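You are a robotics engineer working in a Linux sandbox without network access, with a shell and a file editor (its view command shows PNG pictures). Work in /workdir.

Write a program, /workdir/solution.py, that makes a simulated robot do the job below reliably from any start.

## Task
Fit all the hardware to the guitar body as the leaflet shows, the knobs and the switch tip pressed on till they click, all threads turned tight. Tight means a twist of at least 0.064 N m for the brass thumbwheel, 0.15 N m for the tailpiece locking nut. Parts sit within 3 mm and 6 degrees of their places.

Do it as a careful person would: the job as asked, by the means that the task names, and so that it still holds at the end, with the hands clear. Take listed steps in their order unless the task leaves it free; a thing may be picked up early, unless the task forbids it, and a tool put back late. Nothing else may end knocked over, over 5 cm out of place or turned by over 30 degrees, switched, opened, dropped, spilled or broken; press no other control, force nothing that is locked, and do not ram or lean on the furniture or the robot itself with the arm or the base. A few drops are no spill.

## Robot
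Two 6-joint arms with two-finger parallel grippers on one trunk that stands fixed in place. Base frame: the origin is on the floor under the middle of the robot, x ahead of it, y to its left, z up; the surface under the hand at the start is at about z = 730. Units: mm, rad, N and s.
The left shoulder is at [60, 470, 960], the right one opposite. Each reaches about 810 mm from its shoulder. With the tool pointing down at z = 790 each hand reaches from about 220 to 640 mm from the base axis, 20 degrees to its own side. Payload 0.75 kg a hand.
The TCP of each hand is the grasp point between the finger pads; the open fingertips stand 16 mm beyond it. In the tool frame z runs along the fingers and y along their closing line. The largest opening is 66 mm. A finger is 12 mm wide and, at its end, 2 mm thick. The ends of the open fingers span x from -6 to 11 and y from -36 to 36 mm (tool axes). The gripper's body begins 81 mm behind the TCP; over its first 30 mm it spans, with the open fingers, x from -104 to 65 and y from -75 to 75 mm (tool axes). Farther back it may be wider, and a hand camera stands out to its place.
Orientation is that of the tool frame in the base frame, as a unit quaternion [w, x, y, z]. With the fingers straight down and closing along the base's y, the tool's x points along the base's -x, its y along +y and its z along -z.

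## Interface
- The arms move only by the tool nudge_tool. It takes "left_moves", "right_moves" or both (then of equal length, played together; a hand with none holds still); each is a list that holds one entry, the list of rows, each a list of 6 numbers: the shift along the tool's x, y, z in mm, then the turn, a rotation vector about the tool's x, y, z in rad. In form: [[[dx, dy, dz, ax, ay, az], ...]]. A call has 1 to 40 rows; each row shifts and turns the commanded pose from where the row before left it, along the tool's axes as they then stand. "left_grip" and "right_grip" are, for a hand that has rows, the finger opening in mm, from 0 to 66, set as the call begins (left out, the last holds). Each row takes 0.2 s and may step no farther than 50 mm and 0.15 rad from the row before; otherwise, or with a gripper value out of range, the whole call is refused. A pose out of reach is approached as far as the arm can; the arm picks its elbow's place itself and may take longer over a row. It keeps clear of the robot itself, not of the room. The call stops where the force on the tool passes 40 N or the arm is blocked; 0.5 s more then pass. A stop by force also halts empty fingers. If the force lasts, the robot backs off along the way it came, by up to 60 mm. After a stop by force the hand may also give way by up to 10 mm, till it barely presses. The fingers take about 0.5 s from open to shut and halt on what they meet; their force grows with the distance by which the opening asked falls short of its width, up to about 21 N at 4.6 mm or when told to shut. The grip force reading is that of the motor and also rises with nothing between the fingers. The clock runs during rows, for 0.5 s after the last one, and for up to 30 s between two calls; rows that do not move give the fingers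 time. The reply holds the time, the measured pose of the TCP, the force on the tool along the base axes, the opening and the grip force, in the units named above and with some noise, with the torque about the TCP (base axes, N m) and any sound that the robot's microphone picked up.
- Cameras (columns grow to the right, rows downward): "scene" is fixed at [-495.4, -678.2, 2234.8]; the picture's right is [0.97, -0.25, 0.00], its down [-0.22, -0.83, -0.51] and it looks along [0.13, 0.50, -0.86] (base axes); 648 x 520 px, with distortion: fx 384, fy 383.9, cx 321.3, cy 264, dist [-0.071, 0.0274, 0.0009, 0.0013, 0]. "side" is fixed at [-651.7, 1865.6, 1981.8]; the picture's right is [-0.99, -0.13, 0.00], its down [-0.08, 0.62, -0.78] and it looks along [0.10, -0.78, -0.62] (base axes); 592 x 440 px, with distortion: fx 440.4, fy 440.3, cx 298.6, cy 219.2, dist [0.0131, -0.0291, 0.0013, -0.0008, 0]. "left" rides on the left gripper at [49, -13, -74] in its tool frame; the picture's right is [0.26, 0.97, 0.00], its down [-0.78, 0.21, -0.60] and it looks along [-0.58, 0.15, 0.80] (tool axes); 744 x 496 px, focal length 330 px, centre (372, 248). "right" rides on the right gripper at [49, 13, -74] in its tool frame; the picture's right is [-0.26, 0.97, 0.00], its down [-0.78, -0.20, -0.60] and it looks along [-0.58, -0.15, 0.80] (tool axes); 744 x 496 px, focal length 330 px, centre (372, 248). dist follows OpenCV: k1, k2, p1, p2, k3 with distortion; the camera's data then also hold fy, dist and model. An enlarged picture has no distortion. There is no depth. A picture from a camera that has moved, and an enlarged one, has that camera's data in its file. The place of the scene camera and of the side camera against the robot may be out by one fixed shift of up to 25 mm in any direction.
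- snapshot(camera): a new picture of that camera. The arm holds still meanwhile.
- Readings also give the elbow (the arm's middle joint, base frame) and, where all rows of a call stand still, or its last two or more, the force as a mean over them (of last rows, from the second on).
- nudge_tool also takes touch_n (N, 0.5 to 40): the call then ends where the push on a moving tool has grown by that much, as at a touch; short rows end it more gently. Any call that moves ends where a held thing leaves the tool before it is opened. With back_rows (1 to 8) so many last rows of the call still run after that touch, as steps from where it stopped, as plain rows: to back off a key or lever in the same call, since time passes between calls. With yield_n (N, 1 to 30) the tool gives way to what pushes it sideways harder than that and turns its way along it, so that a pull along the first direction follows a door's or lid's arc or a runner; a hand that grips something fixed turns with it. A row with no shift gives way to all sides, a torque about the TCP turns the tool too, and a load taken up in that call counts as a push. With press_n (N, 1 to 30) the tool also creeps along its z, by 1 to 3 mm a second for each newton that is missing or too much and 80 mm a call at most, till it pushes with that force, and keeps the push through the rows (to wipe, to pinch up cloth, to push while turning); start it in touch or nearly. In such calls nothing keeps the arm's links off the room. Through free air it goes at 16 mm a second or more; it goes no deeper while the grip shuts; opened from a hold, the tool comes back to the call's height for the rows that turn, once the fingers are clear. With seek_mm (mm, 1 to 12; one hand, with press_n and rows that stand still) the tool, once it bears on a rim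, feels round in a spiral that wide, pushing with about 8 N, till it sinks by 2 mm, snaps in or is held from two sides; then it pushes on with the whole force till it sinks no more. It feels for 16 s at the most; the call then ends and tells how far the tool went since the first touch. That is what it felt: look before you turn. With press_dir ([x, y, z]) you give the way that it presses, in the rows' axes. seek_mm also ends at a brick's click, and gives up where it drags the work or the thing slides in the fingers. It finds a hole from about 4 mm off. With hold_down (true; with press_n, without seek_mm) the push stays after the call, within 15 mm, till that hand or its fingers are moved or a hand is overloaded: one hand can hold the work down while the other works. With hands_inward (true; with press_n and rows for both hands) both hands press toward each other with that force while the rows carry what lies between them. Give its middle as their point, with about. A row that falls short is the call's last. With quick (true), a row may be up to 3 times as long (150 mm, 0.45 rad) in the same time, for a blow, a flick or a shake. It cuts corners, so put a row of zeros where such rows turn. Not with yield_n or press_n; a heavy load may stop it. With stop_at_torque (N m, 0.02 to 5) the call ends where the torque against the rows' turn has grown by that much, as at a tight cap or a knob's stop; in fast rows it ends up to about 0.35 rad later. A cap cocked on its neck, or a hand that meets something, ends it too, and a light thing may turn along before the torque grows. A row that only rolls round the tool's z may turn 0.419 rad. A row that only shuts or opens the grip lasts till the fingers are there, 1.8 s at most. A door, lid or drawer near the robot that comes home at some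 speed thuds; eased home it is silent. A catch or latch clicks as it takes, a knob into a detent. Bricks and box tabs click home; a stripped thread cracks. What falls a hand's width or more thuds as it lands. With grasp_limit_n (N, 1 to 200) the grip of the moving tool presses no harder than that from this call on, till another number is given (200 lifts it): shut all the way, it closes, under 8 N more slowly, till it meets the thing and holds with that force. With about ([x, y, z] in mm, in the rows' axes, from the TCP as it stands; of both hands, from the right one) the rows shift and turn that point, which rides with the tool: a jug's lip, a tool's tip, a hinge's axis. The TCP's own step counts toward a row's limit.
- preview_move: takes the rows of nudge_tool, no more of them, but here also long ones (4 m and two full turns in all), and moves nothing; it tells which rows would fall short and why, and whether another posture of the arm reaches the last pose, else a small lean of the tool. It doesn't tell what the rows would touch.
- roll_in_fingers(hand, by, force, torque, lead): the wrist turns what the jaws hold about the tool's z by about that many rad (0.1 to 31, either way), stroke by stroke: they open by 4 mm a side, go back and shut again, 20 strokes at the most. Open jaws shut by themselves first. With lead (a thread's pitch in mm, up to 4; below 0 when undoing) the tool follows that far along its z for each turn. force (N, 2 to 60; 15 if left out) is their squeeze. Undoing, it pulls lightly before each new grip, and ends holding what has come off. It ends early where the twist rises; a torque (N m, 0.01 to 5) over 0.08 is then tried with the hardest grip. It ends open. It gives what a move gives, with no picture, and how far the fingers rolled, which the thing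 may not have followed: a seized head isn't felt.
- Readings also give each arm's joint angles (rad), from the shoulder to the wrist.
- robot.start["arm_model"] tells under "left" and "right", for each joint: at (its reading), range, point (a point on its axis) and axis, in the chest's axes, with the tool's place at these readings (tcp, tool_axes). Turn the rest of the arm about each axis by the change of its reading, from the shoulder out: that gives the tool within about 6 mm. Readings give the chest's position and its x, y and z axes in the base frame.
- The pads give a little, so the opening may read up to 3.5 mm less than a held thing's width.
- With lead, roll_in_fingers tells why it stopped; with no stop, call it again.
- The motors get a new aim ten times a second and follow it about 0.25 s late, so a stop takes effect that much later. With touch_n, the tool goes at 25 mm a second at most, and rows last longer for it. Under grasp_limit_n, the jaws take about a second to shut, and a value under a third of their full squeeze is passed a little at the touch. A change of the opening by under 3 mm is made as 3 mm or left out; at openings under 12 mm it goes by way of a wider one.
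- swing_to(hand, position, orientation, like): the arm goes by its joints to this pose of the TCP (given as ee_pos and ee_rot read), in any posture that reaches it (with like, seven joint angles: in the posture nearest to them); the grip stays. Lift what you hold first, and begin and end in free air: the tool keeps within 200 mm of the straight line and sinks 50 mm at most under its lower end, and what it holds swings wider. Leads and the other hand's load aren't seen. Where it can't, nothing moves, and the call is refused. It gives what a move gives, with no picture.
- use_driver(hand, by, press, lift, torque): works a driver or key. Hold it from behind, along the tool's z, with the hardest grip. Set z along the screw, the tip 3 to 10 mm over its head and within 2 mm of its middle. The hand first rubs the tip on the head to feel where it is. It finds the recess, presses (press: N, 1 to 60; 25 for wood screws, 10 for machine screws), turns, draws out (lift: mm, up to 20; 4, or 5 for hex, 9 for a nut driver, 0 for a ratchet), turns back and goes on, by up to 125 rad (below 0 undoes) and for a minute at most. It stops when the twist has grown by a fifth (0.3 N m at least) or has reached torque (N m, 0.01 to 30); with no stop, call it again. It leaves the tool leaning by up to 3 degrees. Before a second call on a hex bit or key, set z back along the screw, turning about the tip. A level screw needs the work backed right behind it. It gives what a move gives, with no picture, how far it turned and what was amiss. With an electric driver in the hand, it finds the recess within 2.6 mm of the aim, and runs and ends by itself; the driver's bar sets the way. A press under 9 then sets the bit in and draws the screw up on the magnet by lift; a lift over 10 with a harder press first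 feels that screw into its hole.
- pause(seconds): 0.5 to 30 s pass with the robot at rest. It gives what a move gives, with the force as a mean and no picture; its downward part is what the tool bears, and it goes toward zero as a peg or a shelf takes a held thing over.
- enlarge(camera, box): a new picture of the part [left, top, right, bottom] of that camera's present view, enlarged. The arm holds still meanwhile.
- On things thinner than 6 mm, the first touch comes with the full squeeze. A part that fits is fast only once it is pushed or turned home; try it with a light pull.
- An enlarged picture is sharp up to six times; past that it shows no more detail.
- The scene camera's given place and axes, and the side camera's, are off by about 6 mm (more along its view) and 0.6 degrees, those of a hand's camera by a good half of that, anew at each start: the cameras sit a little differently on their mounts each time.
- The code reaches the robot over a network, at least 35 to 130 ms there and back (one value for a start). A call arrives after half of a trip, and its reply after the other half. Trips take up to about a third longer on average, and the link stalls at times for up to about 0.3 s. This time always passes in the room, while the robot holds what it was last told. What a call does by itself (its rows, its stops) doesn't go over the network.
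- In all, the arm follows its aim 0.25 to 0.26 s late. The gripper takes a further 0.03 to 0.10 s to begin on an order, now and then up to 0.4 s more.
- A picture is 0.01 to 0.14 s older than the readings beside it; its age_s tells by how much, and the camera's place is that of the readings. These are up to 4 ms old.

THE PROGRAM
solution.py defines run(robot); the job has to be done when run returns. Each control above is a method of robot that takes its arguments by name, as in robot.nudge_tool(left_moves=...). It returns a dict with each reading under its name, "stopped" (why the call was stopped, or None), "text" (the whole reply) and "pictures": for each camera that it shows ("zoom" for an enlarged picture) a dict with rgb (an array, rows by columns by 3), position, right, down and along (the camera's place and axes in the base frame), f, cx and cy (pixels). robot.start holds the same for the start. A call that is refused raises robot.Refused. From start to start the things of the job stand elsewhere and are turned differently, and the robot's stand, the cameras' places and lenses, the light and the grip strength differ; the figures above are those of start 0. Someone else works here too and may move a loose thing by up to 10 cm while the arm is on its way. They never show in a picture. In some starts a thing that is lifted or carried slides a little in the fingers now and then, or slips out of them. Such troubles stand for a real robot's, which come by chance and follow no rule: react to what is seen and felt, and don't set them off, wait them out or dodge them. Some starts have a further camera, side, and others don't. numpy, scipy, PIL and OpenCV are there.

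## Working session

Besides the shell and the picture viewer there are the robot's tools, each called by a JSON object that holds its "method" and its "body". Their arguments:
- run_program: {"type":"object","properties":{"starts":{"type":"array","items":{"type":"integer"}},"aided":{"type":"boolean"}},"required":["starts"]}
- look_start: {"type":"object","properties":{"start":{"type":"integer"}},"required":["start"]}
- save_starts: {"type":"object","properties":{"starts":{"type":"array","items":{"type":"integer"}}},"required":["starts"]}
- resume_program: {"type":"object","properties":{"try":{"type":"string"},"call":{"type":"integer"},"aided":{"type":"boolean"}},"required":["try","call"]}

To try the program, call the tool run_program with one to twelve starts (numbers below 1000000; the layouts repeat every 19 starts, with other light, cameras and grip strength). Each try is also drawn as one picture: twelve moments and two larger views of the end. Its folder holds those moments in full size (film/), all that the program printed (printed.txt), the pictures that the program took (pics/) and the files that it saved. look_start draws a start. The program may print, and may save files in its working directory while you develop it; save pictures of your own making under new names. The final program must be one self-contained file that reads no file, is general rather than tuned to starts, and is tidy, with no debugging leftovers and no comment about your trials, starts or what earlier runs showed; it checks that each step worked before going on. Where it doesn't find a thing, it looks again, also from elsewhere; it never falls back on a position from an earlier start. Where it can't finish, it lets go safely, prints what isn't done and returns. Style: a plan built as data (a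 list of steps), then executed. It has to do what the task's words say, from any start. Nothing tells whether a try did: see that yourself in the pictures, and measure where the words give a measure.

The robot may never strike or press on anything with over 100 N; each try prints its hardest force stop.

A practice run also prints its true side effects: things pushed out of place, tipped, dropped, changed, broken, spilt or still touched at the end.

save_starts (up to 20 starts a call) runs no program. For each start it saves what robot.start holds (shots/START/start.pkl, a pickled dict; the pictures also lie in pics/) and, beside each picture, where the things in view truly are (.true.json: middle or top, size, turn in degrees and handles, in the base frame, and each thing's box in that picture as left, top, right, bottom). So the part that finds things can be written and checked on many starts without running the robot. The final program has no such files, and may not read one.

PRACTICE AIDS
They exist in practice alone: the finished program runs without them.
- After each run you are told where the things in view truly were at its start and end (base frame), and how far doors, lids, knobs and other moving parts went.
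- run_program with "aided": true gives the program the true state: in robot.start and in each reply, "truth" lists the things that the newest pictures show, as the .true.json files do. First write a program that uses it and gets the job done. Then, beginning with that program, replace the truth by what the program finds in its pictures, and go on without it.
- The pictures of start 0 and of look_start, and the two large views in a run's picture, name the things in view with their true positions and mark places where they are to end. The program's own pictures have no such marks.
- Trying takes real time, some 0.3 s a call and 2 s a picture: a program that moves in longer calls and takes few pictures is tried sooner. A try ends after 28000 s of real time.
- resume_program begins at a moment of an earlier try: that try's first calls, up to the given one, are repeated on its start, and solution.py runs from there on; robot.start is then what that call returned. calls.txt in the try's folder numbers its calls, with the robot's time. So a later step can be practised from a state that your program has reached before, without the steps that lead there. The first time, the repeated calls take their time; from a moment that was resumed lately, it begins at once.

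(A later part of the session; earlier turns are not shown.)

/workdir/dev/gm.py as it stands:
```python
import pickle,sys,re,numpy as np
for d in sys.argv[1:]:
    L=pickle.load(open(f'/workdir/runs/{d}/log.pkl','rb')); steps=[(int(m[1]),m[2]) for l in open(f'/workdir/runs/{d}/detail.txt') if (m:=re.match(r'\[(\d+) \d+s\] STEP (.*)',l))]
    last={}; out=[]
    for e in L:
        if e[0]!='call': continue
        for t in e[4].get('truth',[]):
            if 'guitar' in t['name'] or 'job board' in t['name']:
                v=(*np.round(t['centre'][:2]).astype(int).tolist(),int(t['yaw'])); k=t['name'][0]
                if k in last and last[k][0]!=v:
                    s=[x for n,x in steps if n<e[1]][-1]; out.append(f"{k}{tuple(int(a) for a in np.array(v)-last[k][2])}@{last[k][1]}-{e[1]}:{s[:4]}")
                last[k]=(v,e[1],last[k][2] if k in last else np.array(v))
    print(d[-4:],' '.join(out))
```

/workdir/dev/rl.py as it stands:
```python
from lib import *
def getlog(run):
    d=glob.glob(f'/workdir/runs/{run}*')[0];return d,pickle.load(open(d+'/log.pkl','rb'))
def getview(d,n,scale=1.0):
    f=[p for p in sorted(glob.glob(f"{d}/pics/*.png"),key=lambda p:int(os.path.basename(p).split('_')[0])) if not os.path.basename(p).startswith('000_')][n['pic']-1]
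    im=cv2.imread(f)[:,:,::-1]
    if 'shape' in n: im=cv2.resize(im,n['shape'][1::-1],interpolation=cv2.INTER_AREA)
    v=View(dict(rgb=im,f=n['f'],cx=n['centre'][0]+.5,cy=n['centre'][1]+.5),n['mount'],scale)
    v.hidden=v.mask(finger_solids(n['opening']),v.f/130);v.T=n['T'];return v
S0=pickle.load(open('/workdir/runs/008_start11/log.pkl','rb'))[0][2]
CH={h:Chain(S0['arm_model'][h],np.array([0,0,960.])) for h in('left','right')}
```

```bash
cd /workdir/dev; export PYTHONPATH=$PYTHONPATH:.; python3 gm.py $(cd ../runs; ls -d 035_*) 2>&1 | cut -c1-900; cat ../src/d_arm.py
```

```text
1026 
1027 s(-1, 0, 0)@924-1043:whit s(0, 0, 0)@1140-1141:blac t(1, 0, 0)@1238-1239:blac t(0, 0, 0)@1316-1377:swit
1029 s(-1, 1, 0)@986-1141:lock s(-1, 2, 0)@1405-1406:lock s(-1, 1, 0)@1560-1561:blac
1030 s(-1, 0, 0)@825-953:lock t(0, 1, 0)@1311-1312:swit
1031 s(0, 1, 0)@300-301:thum s(-1, 1, 0)@1004-1005:lock s(-1, 2, 0)@1080-1081:lock s(-1, 1, 0)@1105-1120:lock s(-1, 2, 0)@1128-1129:lock
1034 t(1, 0, 0)@1444-1484:blac
1037 s(0, 1, 0)@372-373:thum s(-1, 1, 0)@453-454:thum s(0, 1, 0)@469-470:thum s(-1, 1, 0)@845-846:lock s(0, 1, 0)@986-987:lock s(-1, 1, 0)@1053-1054:lock s(-2, 2, 1)@1115-1116:lock s(-3, 3, 1)@1125-1126:lock s(-7, 5, 3)@1126-1127:lock
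1040 
1043 s(-2, 1, 0)@258-259:thum s(-3, 1, 0)@562-563:thum s(-4, 2, 1)@1086-1142:lock s(-4, 1, 1)@1159-1160:lock s(-4, 2, 1)@1160-1161:lock s(-4, 1, 1)@1166-1167:lock s(-5, 2, 1)@1300-1474:lock s(-5, 1, 1)@1715-1716:swit s(-6, 1, 1)@1717-1718:swit s(-6, 1, 0)@1719-1720:swit
1044 
# ----------------------------------------------------------------------------
# One arm: its kinematics, what its readings are off by, and how its soft joints are led.
# ----------------------------------------------------------------------------
JOINTS = [0, 1, 3, 4, 5, 6]
DOWN = np.diag([-1.0, 1.0, -1.0])
LEAST_BEND = 0.36                                           # of the elbow; straighter is out of reach
FRICTION = np.array([5.3, 5, 5, 1.5, 1.2, 4.3]) * 1e-3      # how far an aim must lead an unloaded joint
LEAST_STEP = np.array([1.5, 1.5, 1.5, 0, 0, 1.5]) * 1e-3
DROOP = np.array([0, 40, 29, 150, 45, 0]) * 1e-6            # for each mm of the hand's lever
STIFFNESS = np.array([43, 265, 227, 10.4, 37, 10.4]) * 1e3  # N mm / rad
JOLT = np.array([0.35, 0.35, 0.0012])                       # how far a grip or a push may slide the guitar
WRIST_FRICTION = 0.085                                      # N m
LOCAL_ERROR = np.array([0.9, 0.9, 0.7, 0.004, 0.004, 0.004])
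# The robot keeps these balls about its hand off the plate that it stands on, and off its waists.
BALLS = np.array([(-4, 0, -19, 73), (-2, 39, -84, 72), (-2, -39, -84, 72), (-97, 0, -119, 50), (0, 0, -200, 77)])
PLATE_FRONT, PLATE_TOP, WAIST_RADIUS, WAIST_TOP = 147, 820, 72, 891


def about_axis(k, a):
    """Rotation matrices about the k-th axis."""
    a = np.asarray(a, float)
    R = np.zeros(a.shape + (3, 3))
    i, j = (k + 1) % 3, (k + 2) % 3
    R[..., k, k] = 1
    R[..., i, i] = R[..., j, j] = np.cos(a)
    R[..., j, i] = np.sin(a)
    R[..., i, j] = -np.sin(a)
    return R


def pointing(azimuth, tilt):
    """Tool axes for fingers that lean from straight down toward an azimuth, closing level."""
    return about_axis(2, azimuth) @ about_axis(1, -np.asarray(tilt, float)) @ DOWN


def frame_of(picture):
    axes = np.array([picture["right"], picture["down"], picture["along"]]).T
    return pose(picture["position"], Rotation.from_matrix(axes).as_matrix())


class Chain:
    """Waist, shoulder, elbow and a ball wrist, with all angles counted right-handed."""

    def __init__(self, model, chest):
        point = np.array(model["point"])[JOINTS] + chest
        mirror = np.sign(model["axis"][0][2])
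        self.sign = np.array([mirror, 1, 1, mirror, 1, mirror])
        self.start = np.array(model["at"])[JOINTS] * self.sign
        self.limits = np.sort(np.array(model["range"])[JOINTS] * self.sign[:, None], axis=1)
        self.shoulder = point[1]
        upper = (point[2] - point[1]) @ about_axis(2, self.start[0])
        self.upper, self.crook = norm(upper), np.arctan2(upper[0], upper[2]) - self.start[1]
        self.fore, self.hand = norm(point[4] - point[2]), norm(np.array(model["tcp"]) + chest - point[4])
        self.keep_off = 12.0

    def links(self, q):
        """For one set of joint angles or many: the tool's pose, and each joint's axis and a point on it."""
        q = np.moveaxis(q, -1, 0)
        waist = about_axis(2, q[0])
        fore = waist @ about_axis(1, q[1] + q[2])
        rolled = fore @ about_axis(2, q[3])
        R = rolled @ about_axis(1, q[4]) @ about_axis(2, q[5])
        elbow = self.shoulder + self.upper * (waist @ about_axis(1, q[1] + self.crook))[..., 2]
        wrist = elbow + self.fore * fore[..., 2]
        axes = [EZ, waist[..., 1], waist[..., 1], fore[..., 2], rolled[..., 1], R[..., 2]]
        return poses_of(wrist + self.hand * R[..., 2], R), axes, [self.shoulder] * 2 + [elbow] + [wrist] * 3

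    def forward(self, q):
        return self.links(q)[0]

    def jacobian(self, q, point=(0, 0, 0)):
        """How a point, given in the tool's frame, shifts and turns with each joint."""
        T, axes, points = self.links(q)
        return np.hstack([cross(axes, apply(T, point) - points), axes]).T

    def wrist_for(self, T):
        return T[..., :3, 3] - self.hand * T[..., :3, 2] - self.shoulder

    def inverse(self, T):
        """Joint angles for one pose or many; the elbow is straight where they are too far."""
        R, wrist = T[..., :3, :3], self.wrist_for(T)
        a, b = self.upper, self.fore
        bend = np.arccos(np.clip(((wrist ** 2).sum(-1) - a * a - b * b) / (2 * a * b), -1, 1))
        waist = np.arctan2(wrist[..., 1], wrist[..., 0])
        lean = (np.arctan2(np.hypot(wrist[..., 0], wrist[..., 1]), wrist[..., 2])
                - np.arctan2(b * np.sin(bend), a + b * np.cos(bend)))
        M = np.swapaxes(about_axis(2, waist) @ about_axis(1, lean + bend), -1, -2) @ R
        return np.stack([waist, lean - self.crook, bend + self.crook, np.arctan2(M[..., 1, 2], M[..., 0, 2]),
                         np.arccos(np.clip(M[..., 2, 2], -1, 1)), np.arctan2(M[..., 2, 1], -M[..., 2, 0])], -1)

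    def room(self, q):
        """How far, in rad or 100 mm, joint angles are from a limit, a stretched posture or the robot itself."""
        inside = np.minimum(q - self.limits[:, 0], self.limits[:, 1] - q).min(-1) - 0.05
        x, y, z = np.moveaxis(carried(self.forward(q), BALLS[:, :3]), -1, 0)
        aside = np.hypot(x - self.shoulder[0], y - self.shoulder[1]) - WAIST_RADIUS
        clear = np.minimum(np.hypot(short_of(PLATE_FRONT, x), short_of(PLATE_TOP, z)),
                           np.hypot(short_of(0, aside), short_of(WAIST_TOP, z))) - BALLS[:, 3]
        clear = clear.min(-1) - self.keep_off
        return np.minimum.reduce([inside, q[..., 2] - self.crook - LEAST_BEND, q[..., 4] - 0.3,
                                  1.5 - abs(q[..., 3]), clear / 100, clear / 40])


class Arm:
    def __init__(self, robot, side):
        self.robot, self.side = robot, side
        self.chain = Chain(robot.start["arm_model"][side], np.array(robot.start["chest position"]).round(-1))
        self.q = self.chain.start.copy()                # as read
        self.aim = self.q.copy()                        # as commanded
        self.command = self.chain.forward(self.aim)
        self.slack = np.zeros((2, 6))                   # learnt: more lead, going back and forth
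        self.opening = robot.start[side + "_gripper_width"]
        self.force, self.torque, self.heard = np.zeros(3), np.zeros(3), ""
        self.held, self.awake, self.clicks = None, False, 0
        self.mishaps = []                               # poses at which something went wrong
        self.mount = inverse(self.chain.forward(self.q)) @ frame_of(robot.start["pictures"][side])
        self.given_mount = self.mount
        # The error of the readings: joint offsets, the base's place against the board, an offset
        # of the tool, a remainder that holds only near where it was seen, and the guitar's slide.
        self.error = np.zeros(24)
        self.error[6:9] = -450, 0, -739
        self.cov = np.diag(np.r_[0.06, 0.015, 0.015, [0.05] * 3, 100, 100, 12,
                                 [0.8] * 3, [0.004] * 3, LOCAL_ERROR, JOLT] ** 2)
        self.seen_at = self.q
        self.on_guitar = True       # whether poses count from the guitar or from the board

    # -- Where the tool truly is

    def slide(self, error):
        x, y, yaw = error[21:] * self.on_guitar
        return pose((x, y, 0), about_axis(2, yaw))

    def jolt(self, times=1):
        """Allows for the guitar having slid on its board."""
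        self.cov[21:, 21:] += times * np.diag(JOLT ** 2)

    def tool_at(self, q, error=None):
        e = self.error if error is None else error
        T = self.chain.forward(q + e[:6]) @ pose(e[9:12], rot(e[12:15]))
        return self.slide(e) @ pose(T[:3, 3] + e[6:9] + e[15:18], rot(e[18:21]) @ T[:3, :3])

    @property
    def tool(self):
        return self.tool_at(self.q)

    def as_read(self, T):
        """Where the arm's own kinematics have the tool when it truly is at pose T."""
        e, T = self.error, inverse(self.slide(self.error)) @ np.array(T)
        T[..., :3, 3] -= e[6:9] + e[15:18]
        T[..., :3, :3] = rot(-e[18:21]) @ T[..., :3, :3]
        return T @ inverse(pose(e[9:12], rot(e[12:15])))

    def joints_for(self, T):
        return self.chain.inverse(self.as_read(T)) - self.error[:6]

    def room(self, T):
        return self.chain.room(self.joints_for(T))

    def doubt(self):
        """Ages the remainder. Gives how the tool's pose hangs on the error, and its covariance."""
        keep, fresh = np.ones(24), np.zeros(24)
        keep[15:21], fresh[15:21] = 0.985 * np.exp(-norm(self.q - self.seen_at) / 0.8), LOCAL_ERROR
        self.error, self.seen_at = self.error * keep, self.q
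        self.cov = self.cov * np.outer(keep, keep) + np.diag((1 - keep ** 2) * fresh ** 2)
        T = self.tool
        H = np.array([gap(T, self.tool_at(self.q, self.error + 1e-5 * e)) for e in np.eye(24)]).T / 1e-5
        return H, H @ self.cov @ H.T

    def correct(self, H, prior, T, posterior):
        """Takes in that the tool was seen at pose T."""
        gain = self.cov @ H.T @ np.linalg.inv(prior)
        for _ in range(3):
            self.error = self.error + gain @ gap(self.tool, T)
        self.cov = self.cov - gain @ (prior - posterior) @ gain.T

    # -- Calls to the robot

    def read(self, reply):
        """Takes a reply's readings. Joints, elbow and tool together give finer angles than each."""
        value = {k[len(self.side) + 1:]: np.array(v) for k, v in reply.items() if k.startswith(self.side + "_")}
        q = value["joint angles"][JOINTS] * self.chain.sign
        T, axes, points = self.chain.links(q)
        measured = pose(value["ee_pos"], Rotation.from_quat(np.roll(value["ee_rot"], -1)).as_matrix())
        elbow = cross(axes, points[2] - np.array(points)).T * (np.arange(6) < 2)
        noise = np.r_[[4e-4] * 6, [0.08] * 3, [8e-4] * 3, [0.08] * 3]
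        A = np.vstack([np.eye(6), self.chain.jacobian(q), elbow]) / noise[:, None]
        b = np.r_[np.zeros(6), gap(T, measured), value["elbow"] - points[2]] / noise
        self.q = q + np.linalg.lstsq(A, b, rcond=None)[0]
        self.opening = float(value["gripper_width"])
        self.force = value.get("mean force", value["contact_force"])
        self.torque = value["wrist_torque"]
        self.heard = reply["text"]
        self.clicks += any(sound in reply["text"].partition("heard")[2] for sound in ("snap", "click"))
        return reply

    def rows_for(self, aims):
        """Rows that lead through these aims. What rounding leaves out of one row goes into the next."""
        rows = []
        for aim in aims:
            goal = self.chain.forward(aim)
            step = gap(self.command, goal)
            count = int(max(norm(step[:3]) / 49, norm(step[3:]) / 0.148)) + 1
            for left in range(count, 0, -1):
                local = inverse(self.command) @ blend(self.command, goal, 1 / left)
                row = np.r_[local[:3, 3].round(1), rotvec(local[:3, :3]).round(4)]
                row *= norm(step[:3]) > 0.09 or norm(step[3:]) > 1e-4
                self.command = self.command @ pose(row[:3], rot(row[3:]))
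                rows.append(row.tolist())
        return rows

    def call(self, control, **arguments):
        try:
            return getattr(self.robot, control)(**arguments)
        except self.robot.Refused as refusal:
            raise Trouble(f"{control} was refused: {refusal}") from None

    def send(self, aims, grip=None):
        """Plays these aims as rows."""
        rows = self.rows_for(aims)
        options = {} if grip is None else {self.side + "_grip": float(np.clip(grip, 0, 66))}
        try:
            for first in range(0, len(rows), 40):
                reply = self.read(self.call("nudge_tool", **{self.side + "_moves": [rows[first:first + 40]]}, **options))
                if reply["stopped"]:
                    raise Trouble(f"the {self.side} arm was stopped: {reply['stopped']}")
                if "out of reach" in reply["text"]:
                    self.chain.keep_off += 6 * ("body" in reply["text"])
                    raise Trouble(f"the {self.side} arm fell short")
        except Trouble:
            self.stand()
            raise
        self.aim = np.array(aims[-1])

    def swing(self, q):
        """Goes to these joint angles by an absolute command, so that the aim is known."""
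        T = self.chain.forward(q)
        like = np.insert(q * self.chain.sign, 2, 0.0)
        self.read(self.call("swing_to", hand=self.side, position=T[:3, 3].tolist(), like=like.tolist(),
                            orientation=np.roll(Rotation.from_matrix(T[:3, :3]).as_quat(), 1).tolist()))
        self.aim, self.command = np.array(q), T

    def holding(self, q, way=0):
        """The aim that brings joints to these angles the given way, or holds them there at ease."""
        droop = DROOP * self.chain.jacobian(q, (0, 0, -130))[2]
        lead = FRICTION + 0.38 * abs(droop) + np.diff(self.slack, axis=0)[0] / 2
        return q + droop + self.slack.mean(0) + way * lead

    def stand(self):
        """Takes up again after a stop, which leaves the aim unknown."""
        self.aim, self.command = self.q, self.chain.forward(self.q)
        with suppress(Trouble):
            self.swing(self.holding(self.q))

    def ease(self, grip=None):
        """Stops pushing."""
        self.send([self.holding(self.q)], grip)

    def grip(self, opening):
        self.send([self.aim], opening)

    # -- Moves

    def follow(self, path, grip=None, learn=0.2):
        """Leads the joints through these angles, each by what its friction takes."""
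        aims, last, way = [], self.q, np.zeros(6)
        for q in path:
            moves = abs(q - last) > np.where(np.sign(q - last) == way, 0, LEAST_STEP)
            way, last = np.where(moves, np.sign(q - last), way), np.where(moves, q, last)
            aims.append(self.holding(last, way))
        self.send(aims + aims[-1:], grip)
        steady = np.clip(self.q[2] - self.chain.crook - 0.2, 0.2, 0.8)      # a stretched arm scatters more
        lesson = learn * steady * np.clip(last - self.q, -0.01, 0.01) * np.array([way < 0, way > 0])
        self.slack = np.clip(self.slack + lesson, -0.007, 0.007)

    def line(self, T, step=12.0, about=(0, 0, 0)):
        """Joint angles along a straight way from here to pose T, easing out at its end."""
        pivot = pose(about)
        start, goal = self.tool @ pivot, T @ pivot
        way = gap(start, goal)
        count = int(np.ceil(1.5 * max(norm(way[:3]) / step, norm(way[3:]) / 0.13, 0.1)))
        shares = np.arange(1, count + 1) / count
        shares = 1.5 * shares - 0.5 * shares ** 3
        path = self.joints_for([blend(start, goal, s) @ inverse(pivot) for s in shares])
        if self.chain.room(path).min() < -0.2 or abs(np.diff(np.vstack([self.q, path]), axis=0)).max() > 1.0:
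            raise Trouble(f"the {self.side} arm can't reach there")
        # The wrist makes up for waist and elbow moves that are too small to be made well.
        idle = (abs(path - self.q).max(0) < 0.004) & np.array([1, 0, 1, 0, 0, 0], bool)
        J = self.chain.jacobian(self.q, about)[[0, 1, 2, 5]]
        path[:, ~idle] += (path - self.q)[:, idle] @ (np.linalg.pinv(J[:, ~idle]) @ J[:, idle]).T
        path[:, idle] = self.q[idle]
        return path

    def move(self, T, step=12.0, about=(0, 0, 0), **how):
        self.follow(self.line(T, step, about), **how)

    def push(self, force, about, aside=(0, 0), R=None):
        """Pushes down through a point of the tool, and draws that point aside."""
        R = self.tool[:3, :3] if R is None else R
        goal = apply(self.tool, about) + np.r_[np.clip(aside, -3, 3), -0.7]
        q = self.joints_for(pose(goal - R @ about, R))
        bend = -force * self.chain.jacobian(self.q + self.error[:6], about)[2] / STIFFNESS
        aim = self.holding(q, np.tanh((q - self.q) / 0.001)) + bend
        self.send([(self.aim + aim) / 2, aim, aim])

    def press(self, forces, about, over):
        """Pushes with these forces in turn till something clicks, and keeps the point over its place."""
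        R, owed = self.tool[:3, :3], np.zeros(2)
        for force in forces:
            miss = over - apply(self.tool, about)[:2]
            if self.clicks or norm(miss) > 4:
                return
            owed = np.clip(0.7 * owed + 0.4 * miss, -1.2, 1.2)
            self.push(force, about, miss + owed, R)

    @property
    def twist(self):
        """The torque about the upright with which a thing in the fingers resists being screwed down."""
        axis = self.tool[:3, 2]
        return (self.torque @ axis + WRIST_FRICTION) / axis[2]

    # -- Pictures

    def view(self, box=None, f=None):
        """A picture of the hand's camera, posed in the work frame, with the fingers masked."""
        if box is None:
            picture = self.call("snapshot", camera=self.side)["pictures"][self.side]
        else:
            picture = self.call("enlarge", camera=self.side, box=box)["pictures"]["zoom"]
        view = View(picture, self.mount, min(f / picture["f"], 1.0) if f else 1.0)
        view.hidden = view.mask(finger_solids(self.opening), view.f / 130)
        view.T = self.tool @ self.mount
        return view

    def calibrate_mount(self, picture):
        """Finds how the camera sits on the hand from where it sees the open fingers. Tells how well it fits."""
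        view, E, fits = View(picture, self.given_mount), finger_edges(self.opening), []
        for nearer in (0, -4, 4, -8, 8, -12, 12):
            guess = pose(view.T[:3, 2] * nearer)
            shift, _ = best_shift(view, moved(E, guess), 36)
            guess = shifted(guess, view.T[:3, :3] @ np.r_[shift, 0] * 100 / view.f)
            fits.append(fit_edges([view], E, guess, [5] * 3 + [0.004] * 3, (10, 5, 3, 2, 2), mean=np.eye(4), noise=0.5))
        fit = max(fits, key=lambda f: f.support)
        self.mount = view.T = inverse(fit.T) @ self.given_mount
        view.hidden = view.mask(finger_solids(66), 18)
        self.open_view = view
        return fit.support
```

```bash
cd /workdir/runs/035_start1037; grep "^\[" detail.txt | awk -F'[][ ]' '$2>=1040 && $2<=1200' | cut -c1-190 | head -90
```

```text
[1041 1782s]    stroke 27 z 61.5 pad [1.2, -0.6, -0.5] tw 0.04 yaw 55
[1045 1792s]   reach [0.7, 0.9, 0.6] n 2
[1047 1796s]    stroke 15 z 61.2 pad [-0.2, -0.7, 0.2] tw 0.03 yaw -60
[1050 1801s]   look l G p 183 [('0.92', 87), ('1.00', 7)] [-0.3, 0.1, 0.0] slide [0.3, -0.8, -0.1] 
[1050 1801s]    gauge 61.2 -> 61.1 [-0.1, 0.0, 61.1] sup 0.80 p 183 T[40.0, 103.0, 61.0] t0
[1052 1804s]   reach [-0.2, 1.5, -0.1] n 2
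[1054 1811s]    stroke 27 z 60.6 pad [0.6, -0.7, -1.0] tw -0.02 yaw 96
[1058 1820s]   reach [0.7, 0.8, 0.4] n 2
[1060 1827s]    stroke 27 z 60.1 pad [-0.4, 0.0, 0.4] tw 0.02 yaw -106
[1063 1836s]   reach [0.1, -0.6, 0.6] n 1
[1065 1844s]    stroke 27 z 59.6 pad [-0.3, -0.2, 0.2] tw 0.02 yaw 52
[1069 1853s]   reach [0.5, 0.4, 0.8] n 2
[1071 1858s]    stroke 15 z 59.3 pad [-0.2, -0.8, 0.6] tw -0.00 yaw -62
[1074 1864s]   look l G p 184 [('0.96', 89), ('1.00', 6)] [0.1, 0.2, -0.0] slide [0.3, -0.6, -0.1] 
[1074 1864s]    gauge 59.3 -> 58.9 [-0.1, 0.2, 58.9] sup 0.79 p 184 T[40.0, 103.0, 59.0] t0
[1079 1869s]   reach [-0.2, 0.6, -0.8] n 5
[1081 1876s]    stroke 27 z 58.4 pad [0.2, -0.1, -0.9] tw 0.06 yaw 94
[1085 1886s]   reach [0.4, -0.5, 0.3] n 2
[1087 1894s]    stroke 27 z 57.9 pad [-0.5, 0.0, 0.5] tw 0.08 yaw -108
[1090 1902s]   reach [0.9, 0.2, -0.5] n 1
[1092 1908s]    stroke 21 z 57.5 pad [-0.9, -0.2, -0.1] tw 0.09 yaw 97
[1095 1915s]   look l G p 185 [('0.97', 89), ('1.00', 6)] [-0.2, -0.2, -0.1] slide [0.1, -0.8, -0.1] 
[1095 1915s]    gauge 57.5 -> 57.5 [-0.1, 0.2, 57.5] sup 0.74 p 185 T[40.0, 103.0, 57.0] t0
[1096 1916s]   reach [-0.9, -1.1, -0.2] n 1
[1102 1923s]    wring [1, -1, 3, 13, 4] pad [0.2, -1.5, -0.6] yaw 33
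[1105 1928s]   look l G p 186 [('0.98', 101), ('1.00', 8)] [0.5, 0.1, 0.1] slide [0.4, -0.8, -0.1] 
[1109 1933s]   reach [-0.5, 1.1, -0.4] n 3
[1114 1939s]    wring [-1, -3, 10, 4] pad [0.4, -1.2, -0.6] yaw -16
[1117 1943s]   look l G p 187 [('0.96', 102), ('1.00', 9)] [1.2, -1.5, 0.0] slide [1.0, -1.7, -0.3] 
[1119 1946s]   reach [-0.8, -0.1, -0.5] n 1
[1125 1953s]    wring [-2, 2, 6, 13, 22] pad [-1.3, -1.8, -0.9] yaw -82
[1128 1958s]   look l G p 188 [('0.64', 65), ('1.00', 8)] [1.6, -1.1, -1.0] slide [2.4, -2.7, -0.0] 
[1132 1963s]   reach [0.5, 0.3, 0.7] n 3
[1133 1964s] RECOVER the fingers shut on 0.0 mm, not on the locking nut at (41, 102)
[1135 1966s] STEP locking nut at (41, 102)
[1135 1966s]  STROKE left tilt 5 deg 202.5
[1139 1969s]   look l G p 189 [('0.65', 69), ('1.00', 11)] [4.1, 0.5, -2.1] slide [4.9, -2.3, -0.1] 
[1139 1969s] RECOVER the locking nut at (41, 102) isn't to be seen there
[1141 1972s] STEP locking nut at (41, 102)
[1144 1976s]   look l G p 190 [('0.98', 312), ('0.82', 65)] [5.2, -3.5, 2.0] slide [7.4, -1.3, -2.0] 
[1148 1987s]   look l G p 191 [('0.97', 384), ('0.88', 78)] [-0.9, -1.9, 1.6] slide [7.3, -4.3, -2.2] 
[1151 1991s]   look l G p 192 [('1.00', 195), ('1.00', 106)] [-0.3, -0.4, -0.2] slide [7.2, -4.5, -2.3] 
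[1154 2017s]   look l G p 193 [('0.96', 309), ('0.96', 132)] [0.0, 0.0, 0.4] slide [7.1, -5.0, -2.4] 
[1158 2023s]   look l B p 195 [('0.99', 109), ('0.96', 70)] [0.4, 0.4, -0.6] slide [7.1, -5.0, -2.4] 
[1159 2023s]   identify [-27.1, 231.3, 7.3] -> black knob [-25.8, 231.7, 6.9] [-0.01, -0.01, 1.0] 0.41 [None, 0.04]
[1163 2037s]   look l B p 197 [('0.99', 70), ('1.00', 70)] [0.1, -0.8, 0.1] slide [7.1, -5.1, -2.4] 
[1167 2042s]   look l B p 199 [('1.00', 85), ('0.00', 0)] [0.4, 0.6, -0.3] slide [7.1, -5.1, -2.4] 
[1168 2042s]   identify [-113.6, 342.7, 7.0] ->  locking nut [-120.0, 346.3, 9.0] [0.94, 0.35, -0.0] 0.08 [0.0, None]
[1172 2056s]   look l B p 201 [('1.00', 67), ('1.00', 24)] [-0.6, 1.0, -0.3] slide [7.1, -5.1, -2.4] 
[1177 2067s]   look l B p 203 [('0.99', 103), ('1.00', 51)] [0.2, -1.6, 0.5] slide [7.1, -5.2, -2.4] 
[1178 2067s]   identify [-120.0, 346.3, 9.0] -> white knob [-128.3, 343.9, 12.2] [0.95, 0.3, 0.0] 0.30 [-0.0, -0.01]
[1181 2072s]   look l B p 205 [('0.99', 108), ('0.99', 68)] [-0.5, 0.1, 0.0] slide [7.0, -5.2, -2.4] 
[1185 2078s]   look l G p 207 [('1.00', 97), ('0.98', 96)] [0.6, 0.3, -0.2] slide [7.0, -5.3, -2.4] 
[1186 2078s]   identify [50.7, 221.9, 7.5] ->  switch tip [54.3, 224.1, 7.5] [-0.0, -0.0, 1.0] 0.27 [None, 0.33]
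[1189 2082s]   look l G p 209 [('0.97', 93), ('0.94', 79)] [-0.2, 0.0, -0.2] slide [7.0, -5.3, -2.4] 
[1194 2095s]   look l B p 211 [('0.91', 257), ('0.83', 84)] [0.1, 0.5, 0.3] slide [7.0, -5.3, -2.4] 
[1195 2095s]   identify [54.3, 224.1, 7.5] ->  locking nut [47.0, 228.4, 8.9] [-0.24, 0.97, -0.0] 0.13 [0.03, None]
[1195 2095s]  SEARCH [] missing ['locking nut']
[1198 2100s]   look l B p 213 [('0.95', 83), ('1.00', 120)] [-0.2, -0.6, -0.2] slide [7.0, -5.4, -2.4] 
```

```bash
cd /workdir/dev; export PYTHONPATH=$PYTHONPATH:.; cat calls.py | head -30; python3 calls.py 035_start1037 1105 1133 | cut -c1-220
```

```text
from rl import *
import sys
d,L=getlog(sys.argv[1]);a,b=int(sys.argv[2]),int(sys.argv[3])
for e in L:
    if e[0]=='call' and a<=e[1]<=b:
        r=e[4]; s='left' if 'left_moves' in e[3] or e[3].get('hand')=='left' else 'right'
        if 'left_ee_pos' in r: print(e[1],e[2][:5],s[0],len(e[3].get(s+'_moves',[[]])[0]),'g',e[3].get(s+'_grip'),r[s+'_ee_pos'],'F',r[s+'_contact_force'],r[s+'_gripper_width'],np.round(r[s+'_joint angles'],2),(r.get('stopped') or '')[:40])
    if e[0]=='follow' and a<=e[1]['call']<=b and len(sys.argv)>4: print('     ->',e[1]['path'][-1],'miss',e[1]['miss'][:3])
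1106 nudge l 4 g None [494.4, 106.2, 818.0] F [0.3, -1.7, 3.1] 33.7 [ 0.74  0.91  0.    0.94 -0.14  1.27  0.69] 
1107 nudge l 2 g None [494.9, 107.0, 813.6] F [-4.7, 5.3, 2.0] 33.7 [ 0.74  0.92  0.    0.94 -0.14  1.27  0.7 ] 
1108 nudge l 2 g None [495.7, 105.5, 817.2] F [13.3, -12.6, -2.6] 33.7 [ 0.74  0.9   0.    0.95 -0.14  1.26  0.7 ] 
1109 nudge l 2 g None [494.4, 106.7, 815.1] F [-11.3, 10.4, 1.5] 33.7 [ 0.74  0.91  0.    0.95 -0.14  1.27  0.7 ] 
1110 nudge l 1 g 0.0 [494.3, 105.7, 815.0] F [-11.5, 10.3, 1.5] 17.0 [ 0.74  0.91  0.    0.94 -0.14  1.27  0.69] 
1111 nudge l 3 g None [493.9, 105.2, 814.3] F [6.7, -7.4, -4.0] 17.0 [ 0.74  0.89  0.    0.98 -0.11  1.23  0.42] 
1112 nudge l 3 g None [493.1, 104.5, 814.0] F [14.5, -13.9, -4.3] 17.0 [ 0.73  0.89  0.    0.99 -0.09  1.22  0.14] 
1113 nudge l 3 g None [493.2, 103.6, 813.9] F [-7.6, 4.9, 1.5] 17.0 [ 0.72  0.89  0.    0.99 -0.06  1.21 -0.13] 
1114 nudge l 3 g None [492.9, 102.2, 813.5] F [-7.7, 5.4, -0.4] 16.6 [ 0.72  0.9   0.    0.97 -0.03  1.22 -0.41] 
1115 nudge l 1 g 33.9 [499.8, 106.4, 813.7] F [10.4, -6.3, -1.9] 33.3 [ 0.7   0.9   0.    0.97 -0.04  1.21 -0.42] 
1116 nudge l 14 g None [493.8, 105.7, 828.9] F [-10.4, 10.1, 1.4] 33.7 [ 0.74  0.89  0.    0.94 -0.13  1.29  0.69] 
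1118 nudge l 4 g None [491.9, 108.8, 817.2] F [-2.6, 1.2, 2.4] 33.7 [ 0.74  0.9   0.    0.96 -0.13  1.26  0.69] 
1119 nudge l 2 g None [493.0, 107.1, 814.8] F [-10.1, 10.1, 1.2] 33.7 [ 0.74  0.9   0.    0.96 -0.13  1.26  0.7 ] 
1120 nudge l 1 g 0.0 [493.2, 107.8, 814.8] F [-11.6, 12.1, 2.0] 16.6 [ 0.74  0.9   0.    0.96 -0.13  1.26  0.69] 
1121 nudge l 3 g None [492.2, 106.6, 814.3] F [12.9, -13.2, -4.0] 16.6 [ 0.74  0.89  0.    0.99 -0.11  1.23  0.42] 
1122 nudge l 3 g None [491.9, 105.8, 813.9] F [14.0, -13.5, -4.0] 16.6 [ 0.73  0.88  0.    1.   -0.09  1.22  0.15] 
1123 nudge l 3 g None [491.4, 104.8, 813.8] F [-13.6, 10.0, 1.8] 16.6 [ 0.72  0.89  0.    0.99 -0.06  1.22 -0.13] 
1124 nudge l 3 g None [490.4, 103.7, 813.3] F [-12.1, 9.1, 1.8] 16.6 [ 0.72  0.89  0.    0.98 -0.04  1.23 -0.4 ] 
1125 nudge l 3 g None [489.3, 102.7, 813.1] F [-11.8, 7.8, 1.2] 16.6 [ 0.71  0.9   0.    0.98 -0.01  1.24 -0.67] 
1126 nudge l 1 g 33.9 [496.6, 105.5, 813.4] F [11.4, -7.8, -1.7] 33.3 [ 0.7   0.9   0.    0.97 -0.02  1.22 -0.68] 
1127 nudge l 16 g None [493.7, 106.1, 828.5] F [-1.9, 2.2, 2.1] 33.7 [ 0.74  0.89  0.    0.94 -0.13  1.28  0.69] 
1129 nudge l 4 g None [492.0, 109.4, 818.0] F [0.7, -0.8, 3.2] 33.7 [ 0.74  0.89  0.    0.97 -0.13  1.26  0.69] 
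1130 nudge l 2 g None [492.3, 108.6, 815.1] F [2.6, -2.7, 2.8] 33.7 [ 0.74  0.89  0.    0.98 -0.13  1.24  0.69] 
1131 nudge l 2 g None [492.0, 108.9, 815.3] F [-10.4, 11.3, 1.5] 33.7 [ 0.74  0.89  0.    0.97 -0.13  1.25  0.69] 
1132 nudge l 2 g None [492.8, 108.6, 816.9] F [13.7, -11.5, -2.4] 33.7 [ 0.74  0.89  0.    0.98 -0.13  1.25  0.69] 
1133 nudge l 1 g 0.0 [498.1, 112.5, 819.0] F [8.0, -5.0, -4.2] 0.0 [ 0.73  0.89  0.    0.98 -0.14  1.24  0.68] 
```

```bash
cd /workdir; cat src/i_grasp.py src/g_travel.py
```

```text
# ----------------------------------------------------------------------------
# Planning how to hold a part, and where to set it down if one hold won't bring it home.
# ----------------------------------------------------------------------------
HOVER = 32.0            # a hand takes its last look from this far above a part
GAPS = (16, 10, 6)      # how much wider than a part the fingers open, as there is room
MOVE_COST = 2.0
FULL_TURN = 48          # a stroke goes by notches, so many to a turn


def side_hold(tilt, low):
    """The tool's pose on an upright part, with the fingers' lowest corner this far up its side."""
    R = pointing(0, tilt)
    anchor = R @ (PAD_X + 3.9 * np.tanh(tilt / 0.5), 0, FINGER_END)
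    lowest = min((R @ (PAD_X + 4.9 * s, 0, FINGER_END))[2] for s in PAIR)
    return pose((-anchor[0], 0, low - lowest), R)


def poke(tilt):
    """The tool's pose with the lowest corner of the shut fingers on a point."""
    R = pointing(0, tilt)
    return pose(-min((R @ (PAD_X + 4.6 * s, 0, FINGER_END) for s in PAIR), key=lambda p: p[2]), R)


def backed_off(poses):
    """The tool's poses from which it takes its last look before it goes to these."""
    return poses_of(poses[..., :3, 3] + HOVER * unit(EZ - poses[..., :3, 2]), poses[..., :3, :3])


def cap_hold(kind, tilt, depth):
    """The tool's pose on a cap, from any side, with the fingers' ends this far past its middle."""
    R = pointing(0, tilt)
    return pose(kind.middle + np.cos(tilt) * EZ - R @ (PAD_X, 0, FINGER_END - depth), R)


def holds(kind):
    """The ways to hold a part, as poses of the tool in its frame, and what each costs."""
    if kind in CAPS:
        found = [(cap_hold(kind, a * DEG, depth), cost)
                 for a in range(-180, 180, 5) for depth, cost in ((5.5, 0), (3.5, 0.15), (1.5, 0.45))]
    else:
        found = [(side_hold(a * DEG, kind.low - deeper), cost)
                 for a in range(-50, 51, 5) for deeper, cost in ((4, 0), (0, 0.4))]
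    return map(np.array, zip(*found))


def spins(kind):
    """The turns about its upright axis that leave a part as it is."""
    return poses_of(np.zeros(3), about_axis(2, np.arange(0, 360, 15 if kind.round else 180) * DEG))


def squared(kind, T, across):
    """A round part's pose, spun about its axis so that its y points across."""
    x = cross(across, T[:3, 2])
    if not kind.round or norm(x) < 0.03:
        return T
    return pose(T[:3, 3], np.c_[unit(x), cross(T[:3, 2], unit(x)), T[:3, 2]])


class Space:
    """The room that the things on the bench leave to a hand that works on a part."""

    def __init__(self, bench, part, width=None):
        self.width = part.kind.width if width is None else width
        self.ground, self.fussy = bench.heights(part), part.kind is TIP
        self.near, self.far = widened(self.ground, 1), widened(self.ground, 13)

    def clearance(self, poses, points, heights):
        points = carried(poses, points)
        return (points[..., 2] - height_at(heights, points)).min(-1)

    def finger_costs(self, poses):
        """For each gap, what it costs to bring the fingers to these poses and to open them so."""
        costs, clear = [], self.clearance(poses, finger_points(self.width), self.near)
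        for k, extra in enumerate(GAPS[::-1]):
            clear = np.minimum(clear, self.clearance(poses, finger_points(self.width + extra), self.near))
            costs.append(np.where(clear > -2, 1.5 * short_of(clear, 0.6), np.inf) + (0.9, 0.3, 0)[k])
        return np.array(costs[::-1])

    def opening(self, T):
        return self.width + GAPS[self.finger_costs(T).argmin()]

    def costs(self, arm, poses):
        """How awkward these poses of the tool are for an arm; infinite where it can't take them."""
        shape, poses = poses.shape[:-2], poses.reshape(-1, 4, 4)
        costs = np.full(len(poses), np.inf)
        index = np.flatnonzero((abs(poses[:, 2, 1]) < 0.5) & (poses[:, 2, 2] < -0.55))
        room = np.minimum(arm.room(poses[index]), arm.room(pose(HOVER * EZ) @ poses[index]))
        index, room = index[room > -0.1], room[room > -0.1]
        room = np.minimum(room, arm.room(backed_off(poses[index])) + 0.05)
        index, room = index[room > -0.1], room[room > -0.1]
        body = self.clearance(poses[index], BODY_POINTS, self.far)
        index, room, body = index[body > 1], room[body > 1], body[body > 1]
        R = poses[index, :3, :3]
        steep = -R[:, 2] @ arm.mount[:3, 2]     # a shallow view tells distances badly
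        costs[index] = (self.finger_costs(poses[index]).min(0) + 1.5 * short_of(room, 0.25) + 20 * short_of(room, 0)
                        + 0.03 * short_of(body, 20) + 0.3 * short_of(body, 7) + 10 * R[:, 2, 1] ** 2
                        + 2.2 * (1 + R[:, 2, 2]) + 0.4 * (1 - steep) + 4 * self.fussy * short_of(steep, 0.6))
        for T in arm.mishaps:
            apart = ((poses[index] - T)[:, :3] ** 2 / (0.15, 0.15, 0.15, 50 ** 2)).sum((1, 2))
            costs[index] += 1.2 * np.exp(-apart)
        return costs.reshape(shape)

    def stages(self, kind):
        """Poses in which a part can be set down on the guitar or the board, and what each costs."""
        free = sum(cv2.distanceTransform((self.ground == z).astype(np.uint8), cv2.DIST_L2, 3) for z in (0, TOP))
        ways = [about_axis(2, a * DEG) for a in range(0, 180, 180 if kind.round else 15)]
        if kind in CAPS:
            ways += [about_axis(2, a * DEG) @ ON_SIDE for a in range(0, 360, 20)] + [about_axis(0, np.pi)]
        found = []
        while (room := free.max() - kind.width / 2) > (12 if kind.round else 2):
            cell = np.unravel_index(free.argmax(), free.shape)
            place = np.r_[MAP_CORNER + cell, self.ground[cell]]
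            paint(free, circle(place, 45 if kind.round else 22), 0)
            for R in ways:
                lies = abs(R[2, 2]) < 0.5
                T = pose(place + EZ * (kind.width if lies else kind.height) / 2 - R @ kind.middle, R)
                under, beside = (height_at(self.ground, apply(T, p)) - place[2]
                                 for p in (0.75 * kind.points, kind.points + 6 * kind.normals))
                if not under.any() and beside.max() <= 0:
                    found.append((T, 0.3 * lies + 0.5 * (place[2] < TOP) + 0.02 * (1 + lies) * short_of(room, 25)))
        return found


def best_stop(arm, space, stops, costs):
    """The cheapest of these poses for the part that an arm holds, spun as suits it best; and its index.

    Where none will do as the part is held, it goes back to where it came from."""
    poses = stops[:, None] @ spins(arm.held.kind)
    total = space.costs(arm, poses @ inverse(arm.held.T)) + costs[:, None]
    best = np.unravel_index(total.argmin(), total.shape)
    return (arm.held.origin, None) if np.isinf(total[best]) else (poses[best], best[0])


class Route:
    """The cheapest way for a part from where it lies to its seat: which arm takes it first, and how."""

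    def __init__(self, arms, bench, part, seat):
        self.kind, self.space = part.kind, Space(bench, part)
        self.plan(arms, part, [(seat, 0)])
        if self.cost > 2 * MOVE_COST + 0.5:
            self.plan(arms, part, [(seat, 0)] + self.space.stages(part.kind))
        if np.isinf(self.cost):
            raise Trouble(f"no hand can bring the {part.kind.name} at {part.middle.round()} to its place")

    def plan(self, arms, part, stops):
        stops, stop_costs = map(np.array, zip(*stops))
        ways, way_costs = holds(self.kind)
        ways = spins(self.kind) @ ways[:, None]
        costs = np.array([[self.space.costs(arm, T @ ways).min(1) for arm in arms] for T in stops])
        self.stops, self.rest = stops, np.r_[0, np.full(len(stops) - 1, np.inf)]
        for _ in range(4):
            onward = (costs + self.rest[:, None, None]).min(0) + way_costs + MOVE_COST
            self.rest[1:] = ((costs + onward).min((1, 2)) + stop_costs)[1:]
        # A long part at the end of the reach may be taken with the pads a little askew to its sides.
        skews = np.array([0] if self.kind.round else range(-12, 13, 2)) * DEG
        start = squared(self.kind, part.T, cross(EZ, part.T[:3, 2]))
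        start = np.array([turned(start, a * start[:3, 0], part.middle) @ ways for a in skews])
        total = (np.array([self.space.costs(arm, start) for arm in arms]) + onward[:, None, :, None]
                 + (1.5 * (skews != 0) + 12 * abs(skews))[:, None, None])
        first = np.unravel_index(total.argmin(), total.shape)
        self.cost, self.arm, self.tool = total[first], arms[first[0]], start[first[1:]]

    def next_stop(self):
        """Where the part that is now held goes: its pose there, and whether that is its seat."""
        T, index = best_stop(self.arm, self.space, self.stops, self.rest)
        return T, index == 0


def stroke(arms, space, part, lows):
    """The arm and the tool's poses, in order, of the longest sweep that turns a part down its thread."""
    turns = poses_of(np.zeros(3), about_axis(2, -2 * np.pi * np.arange(2 * FULL_TURN) / FULL_TURN))
    best = 0, None, None
    for arm, tilt, low in product(arms, range(-35, 46, 5), lows):
        poses = pose(part.T[:3, 3]) @ turns @ side_hold(tilt * DEG, low)
        costs, q = space.costs(arm, poses), arm.joints_for(poses)
        room = arm.chain.room(q)
        fine = (costs < 3) & (space.finger_costs(poses)[:2].min(0) < 1) & (abs(q - np.roll(q, 1, axis=0)).max(1) < 0.35)
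        for least in (0.02, 0.12, 0.22):
            for first, last in np.flatnonzero(np.diff(np.r_[0, fine & (room > least), 0])).reshape(-1, 2):
                cost = costs[first:last].mean() + 0.2 * (low - lows[0]) + short_of(room[first], 0.3)
                worth = min(last - first, 30) ** 0.5 / (1 + cost) + 1e-3 * (last - first)
                if last - first > 4 and worth > best[0]:
                    best = worth, arm, poses[first:last]
    if best[1] is None:
        raise Trouble(f"no hand can turn the {part.kind.name}")
    return best[1:]


# ----------------------------------------------------------------------------
# Getting about, and looking round.
# ----------------------------------------------------------------------------
CRUISE = 88.0       # a hand on its way keeps all of itself and its load above this


def hand_points(arm):
    points = [finger_points(66), finger_points(0), BODY_POINTS]
    return np.vstack(points + ([apply(arm.held.T, arm.held.kind.corners)] if arm.held else []))


def drawn_in(arm, T):
    """Pose T, drawn toward the shoulder if it is out of reach."""
    out = arm.chain.wrist_for(arm.as_read(T))
    return shifted(T, -max(norm(out) - 0.987 * (arm.chain.upper + arm.chain.fore), 0) * unit(out * (1, 1, 0)))


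def raised(arm, T):
    return drawn_in(arm, shifted(T, max(CRUISE - apply(T, hand_points(arm))[:, 2].min(), 0) * EZ))


def rise(arm):
    T = raised(arm, arm.tool)
    if T[2, 3] > arm.tool[2, 3] + 8:
        arm.move(T, 20, learn=0.1)


def travel(arm, T, grip=None):
    """Rises, goes across by the joints, and ends at or above pose T."""
    rise(arm)
    with suppress(Trouble):
        arm.swing(arm.aim)      # rows add up their small errors; this wipes them out
    arm.on_guitar = abs(T[1, 3]) < 190
    T = raised(arm, T)
    turn = arm.joints_for(T) - arm.q
    count = int(1.5 * max(abs(turn).max() / 0.14, norm(gap(arm.tool, T)[:3]) / 45)) + 1
    shares = np.arange(1, count + 1) / count
    path = [arm.q + turn * s * s * (3 - 2 * s) for s in shares]
    lifted = arm.joints_for([raised(arm, arm.tool_at(q)) for q in path])
    arm.follow([high if abs(high - q).max() < 0.6 else q for q, high in zip(path, lifted)], grip, learn=0.1)


def effort(arm, q):
    return abs(q - arm.q) @ np.array([1, 1, 1, 0.5, 0.5, 0.3])


def viewpoints(arm, targets, distance):
    """Poses within reach from which the camera sees a target clear of the fingers, and their cost."""
    ray = arm.mount[:3, :3] @ unit([0, -50, 330])
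    azimuth, lean = np.meshgrid(np.arange(16) * np.pi / 8, [-0.6, -0.25, 0, 0.25, 0.5, 0.7])
    axes = pointing(azimuth.ravel(), lean.ravel()) @ rot(turn_onto(ray, EZ))
    poses = poses_of(np.reshape(targets, (-1, 1, 3)) - axes @ (distance * ray + arm.mount[:3, 3]), axes).reshape(-1, 4, 4)
    points, sight = carried(poses, hand_points(arm)[::3]), poses[:, :3, :3] @ ray
    poses[:, :3, 3] += sight * (np.maximum(CRUISE - points[..., 2].min(1), 0) / sight[:, 2])[:, None]
    q = arm.joints_for(poses)
    fine = (arm.chain.room(q) > 0.1) & (points[..., 0].max(1) < LEAFLET_X - 30)
    return poses[fine], sight[fine], 0.15 * effort(arm, q[fine])


def unhidden(places, eyes):
    """Whether the guitar leaves the way from places to eyes free."""
    rays = eyes - places
    return height_at(BARE, places + rays * np.maximum(TOP - 1 - places[..., 2:], 0) / rays[..., 2:]) < np.maximum(
        TOP - 1, places[..., 2] + 1)


def covered(arm, poses, places):
    """For each pose of the tool, which places its camera would see well, with the fingers open."""
    eyes = (poses @ arm.mount)[:, None, :3, 3]
    uv = arm.open_view.project((places - eyes) @ poses[:, :3, :3] + arm.mount[:3, 3])
    free = arm.open_view.sees(uv.reshape(-1, 2), border=25).reshape(uv.shape[:2])
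    return free & (unit(eyes - places)[..., 2] > 0.75) & unhidden(places, eyes)


def tour(arm, bench, places, distance=230):
    """Looks at these places from above, and gives the pictures."""
    places, views = np.c_[places, height_at(BARE, places)], []
    while len(places):
        poses, sight, cost = viewpoints(arm, places[::len(places) // 25 + 1], distance)
        seen = covered(arm, poses, places)
        if not seen.any():
            break
        best = int((seen.mean(1) * (1.2 - cost.clip(0, 1) * 0.4 - (1 + sight[:, 2]))).argmax())
        travel(arm, poses[best], grip=66)
        views.append(look(arm, bench))
        places = places[~seen[best]]
    return views


def peer(arm, bench, middle, radius, way):
    """An enlarged picture of a place, looking as nearly as can be in the given direction."""
    for distance in (170, 220, 280):
        poses, sight, cost = viewpoints(arm, middle, distance)
        if len(poses) > 2:
            break
    if not len(poses):
        raise Lost(f"the {arm.side} hand can't look at {middle.round()}")
    hidden = ~unhidden(middle - 4 * EZ, (poses @ arm.mount)[:, :3, 3])
    travel(arm, poses[(cost - 6 * sight @ unit(way) + 3 * hidden).argmin()], grip=66)
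    look(arm, bench)
    return close_up(arm, apply(inverse(arm.tool), middle + radius * np.vstack([np.eye(3), -np.eye(3)])))


def grid(x0, x1, y0, y1, step):
    return np.array(list(product(np.arange(x0, x1 + 0.1, step), np.arange(y0, y1 + 0.1, step))))


def parked(arm):
    return arm.chain.inverse(pose((300, 400 * np.sign(arm.chain.shoulder[1]), 1000), pointing(0, 0)))


def park(arm):
    travel(arm, arm.tool_at(parked(arm)))


def wake(arm, bench):
    """Finds the guitar with this hand's camera, and learns from it what the readings are off by."""
    side = np.sign(arm.chain.shoulder[1])
    for x, y, lean in ((350, 110, 0.05), (400, 60, 0.35), (420, 220, 0.1), (300, 20, 0.3)):
        arm.swing(arm.chain.inverse(pose((x, side * y, 1070), pointing(-0.3 * side, lean))))
        if look(arm, bench, search=True).located:
            break
    else:
        raise Trouble(f"the {arm.side} hand's camera doesn't find the guitar")
    for distance, roll, pitch in ((300, 0.7, 1.2), (250, -0.6, 1.5), (200, 0.3, 0.8), (200, 1.6, 1.2)):
        poses, _, cost = viewpoints(arm, (-30, 50 * side, TOP), distance)
        q = arm.joints_for(poses)
        travel(arm, poses[(abs(q[:, 5] - side * roll) + abs(q[:, 4] - pitch) + cost).argmin()])
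        look(arm, bench)
    arm.awake = True
```

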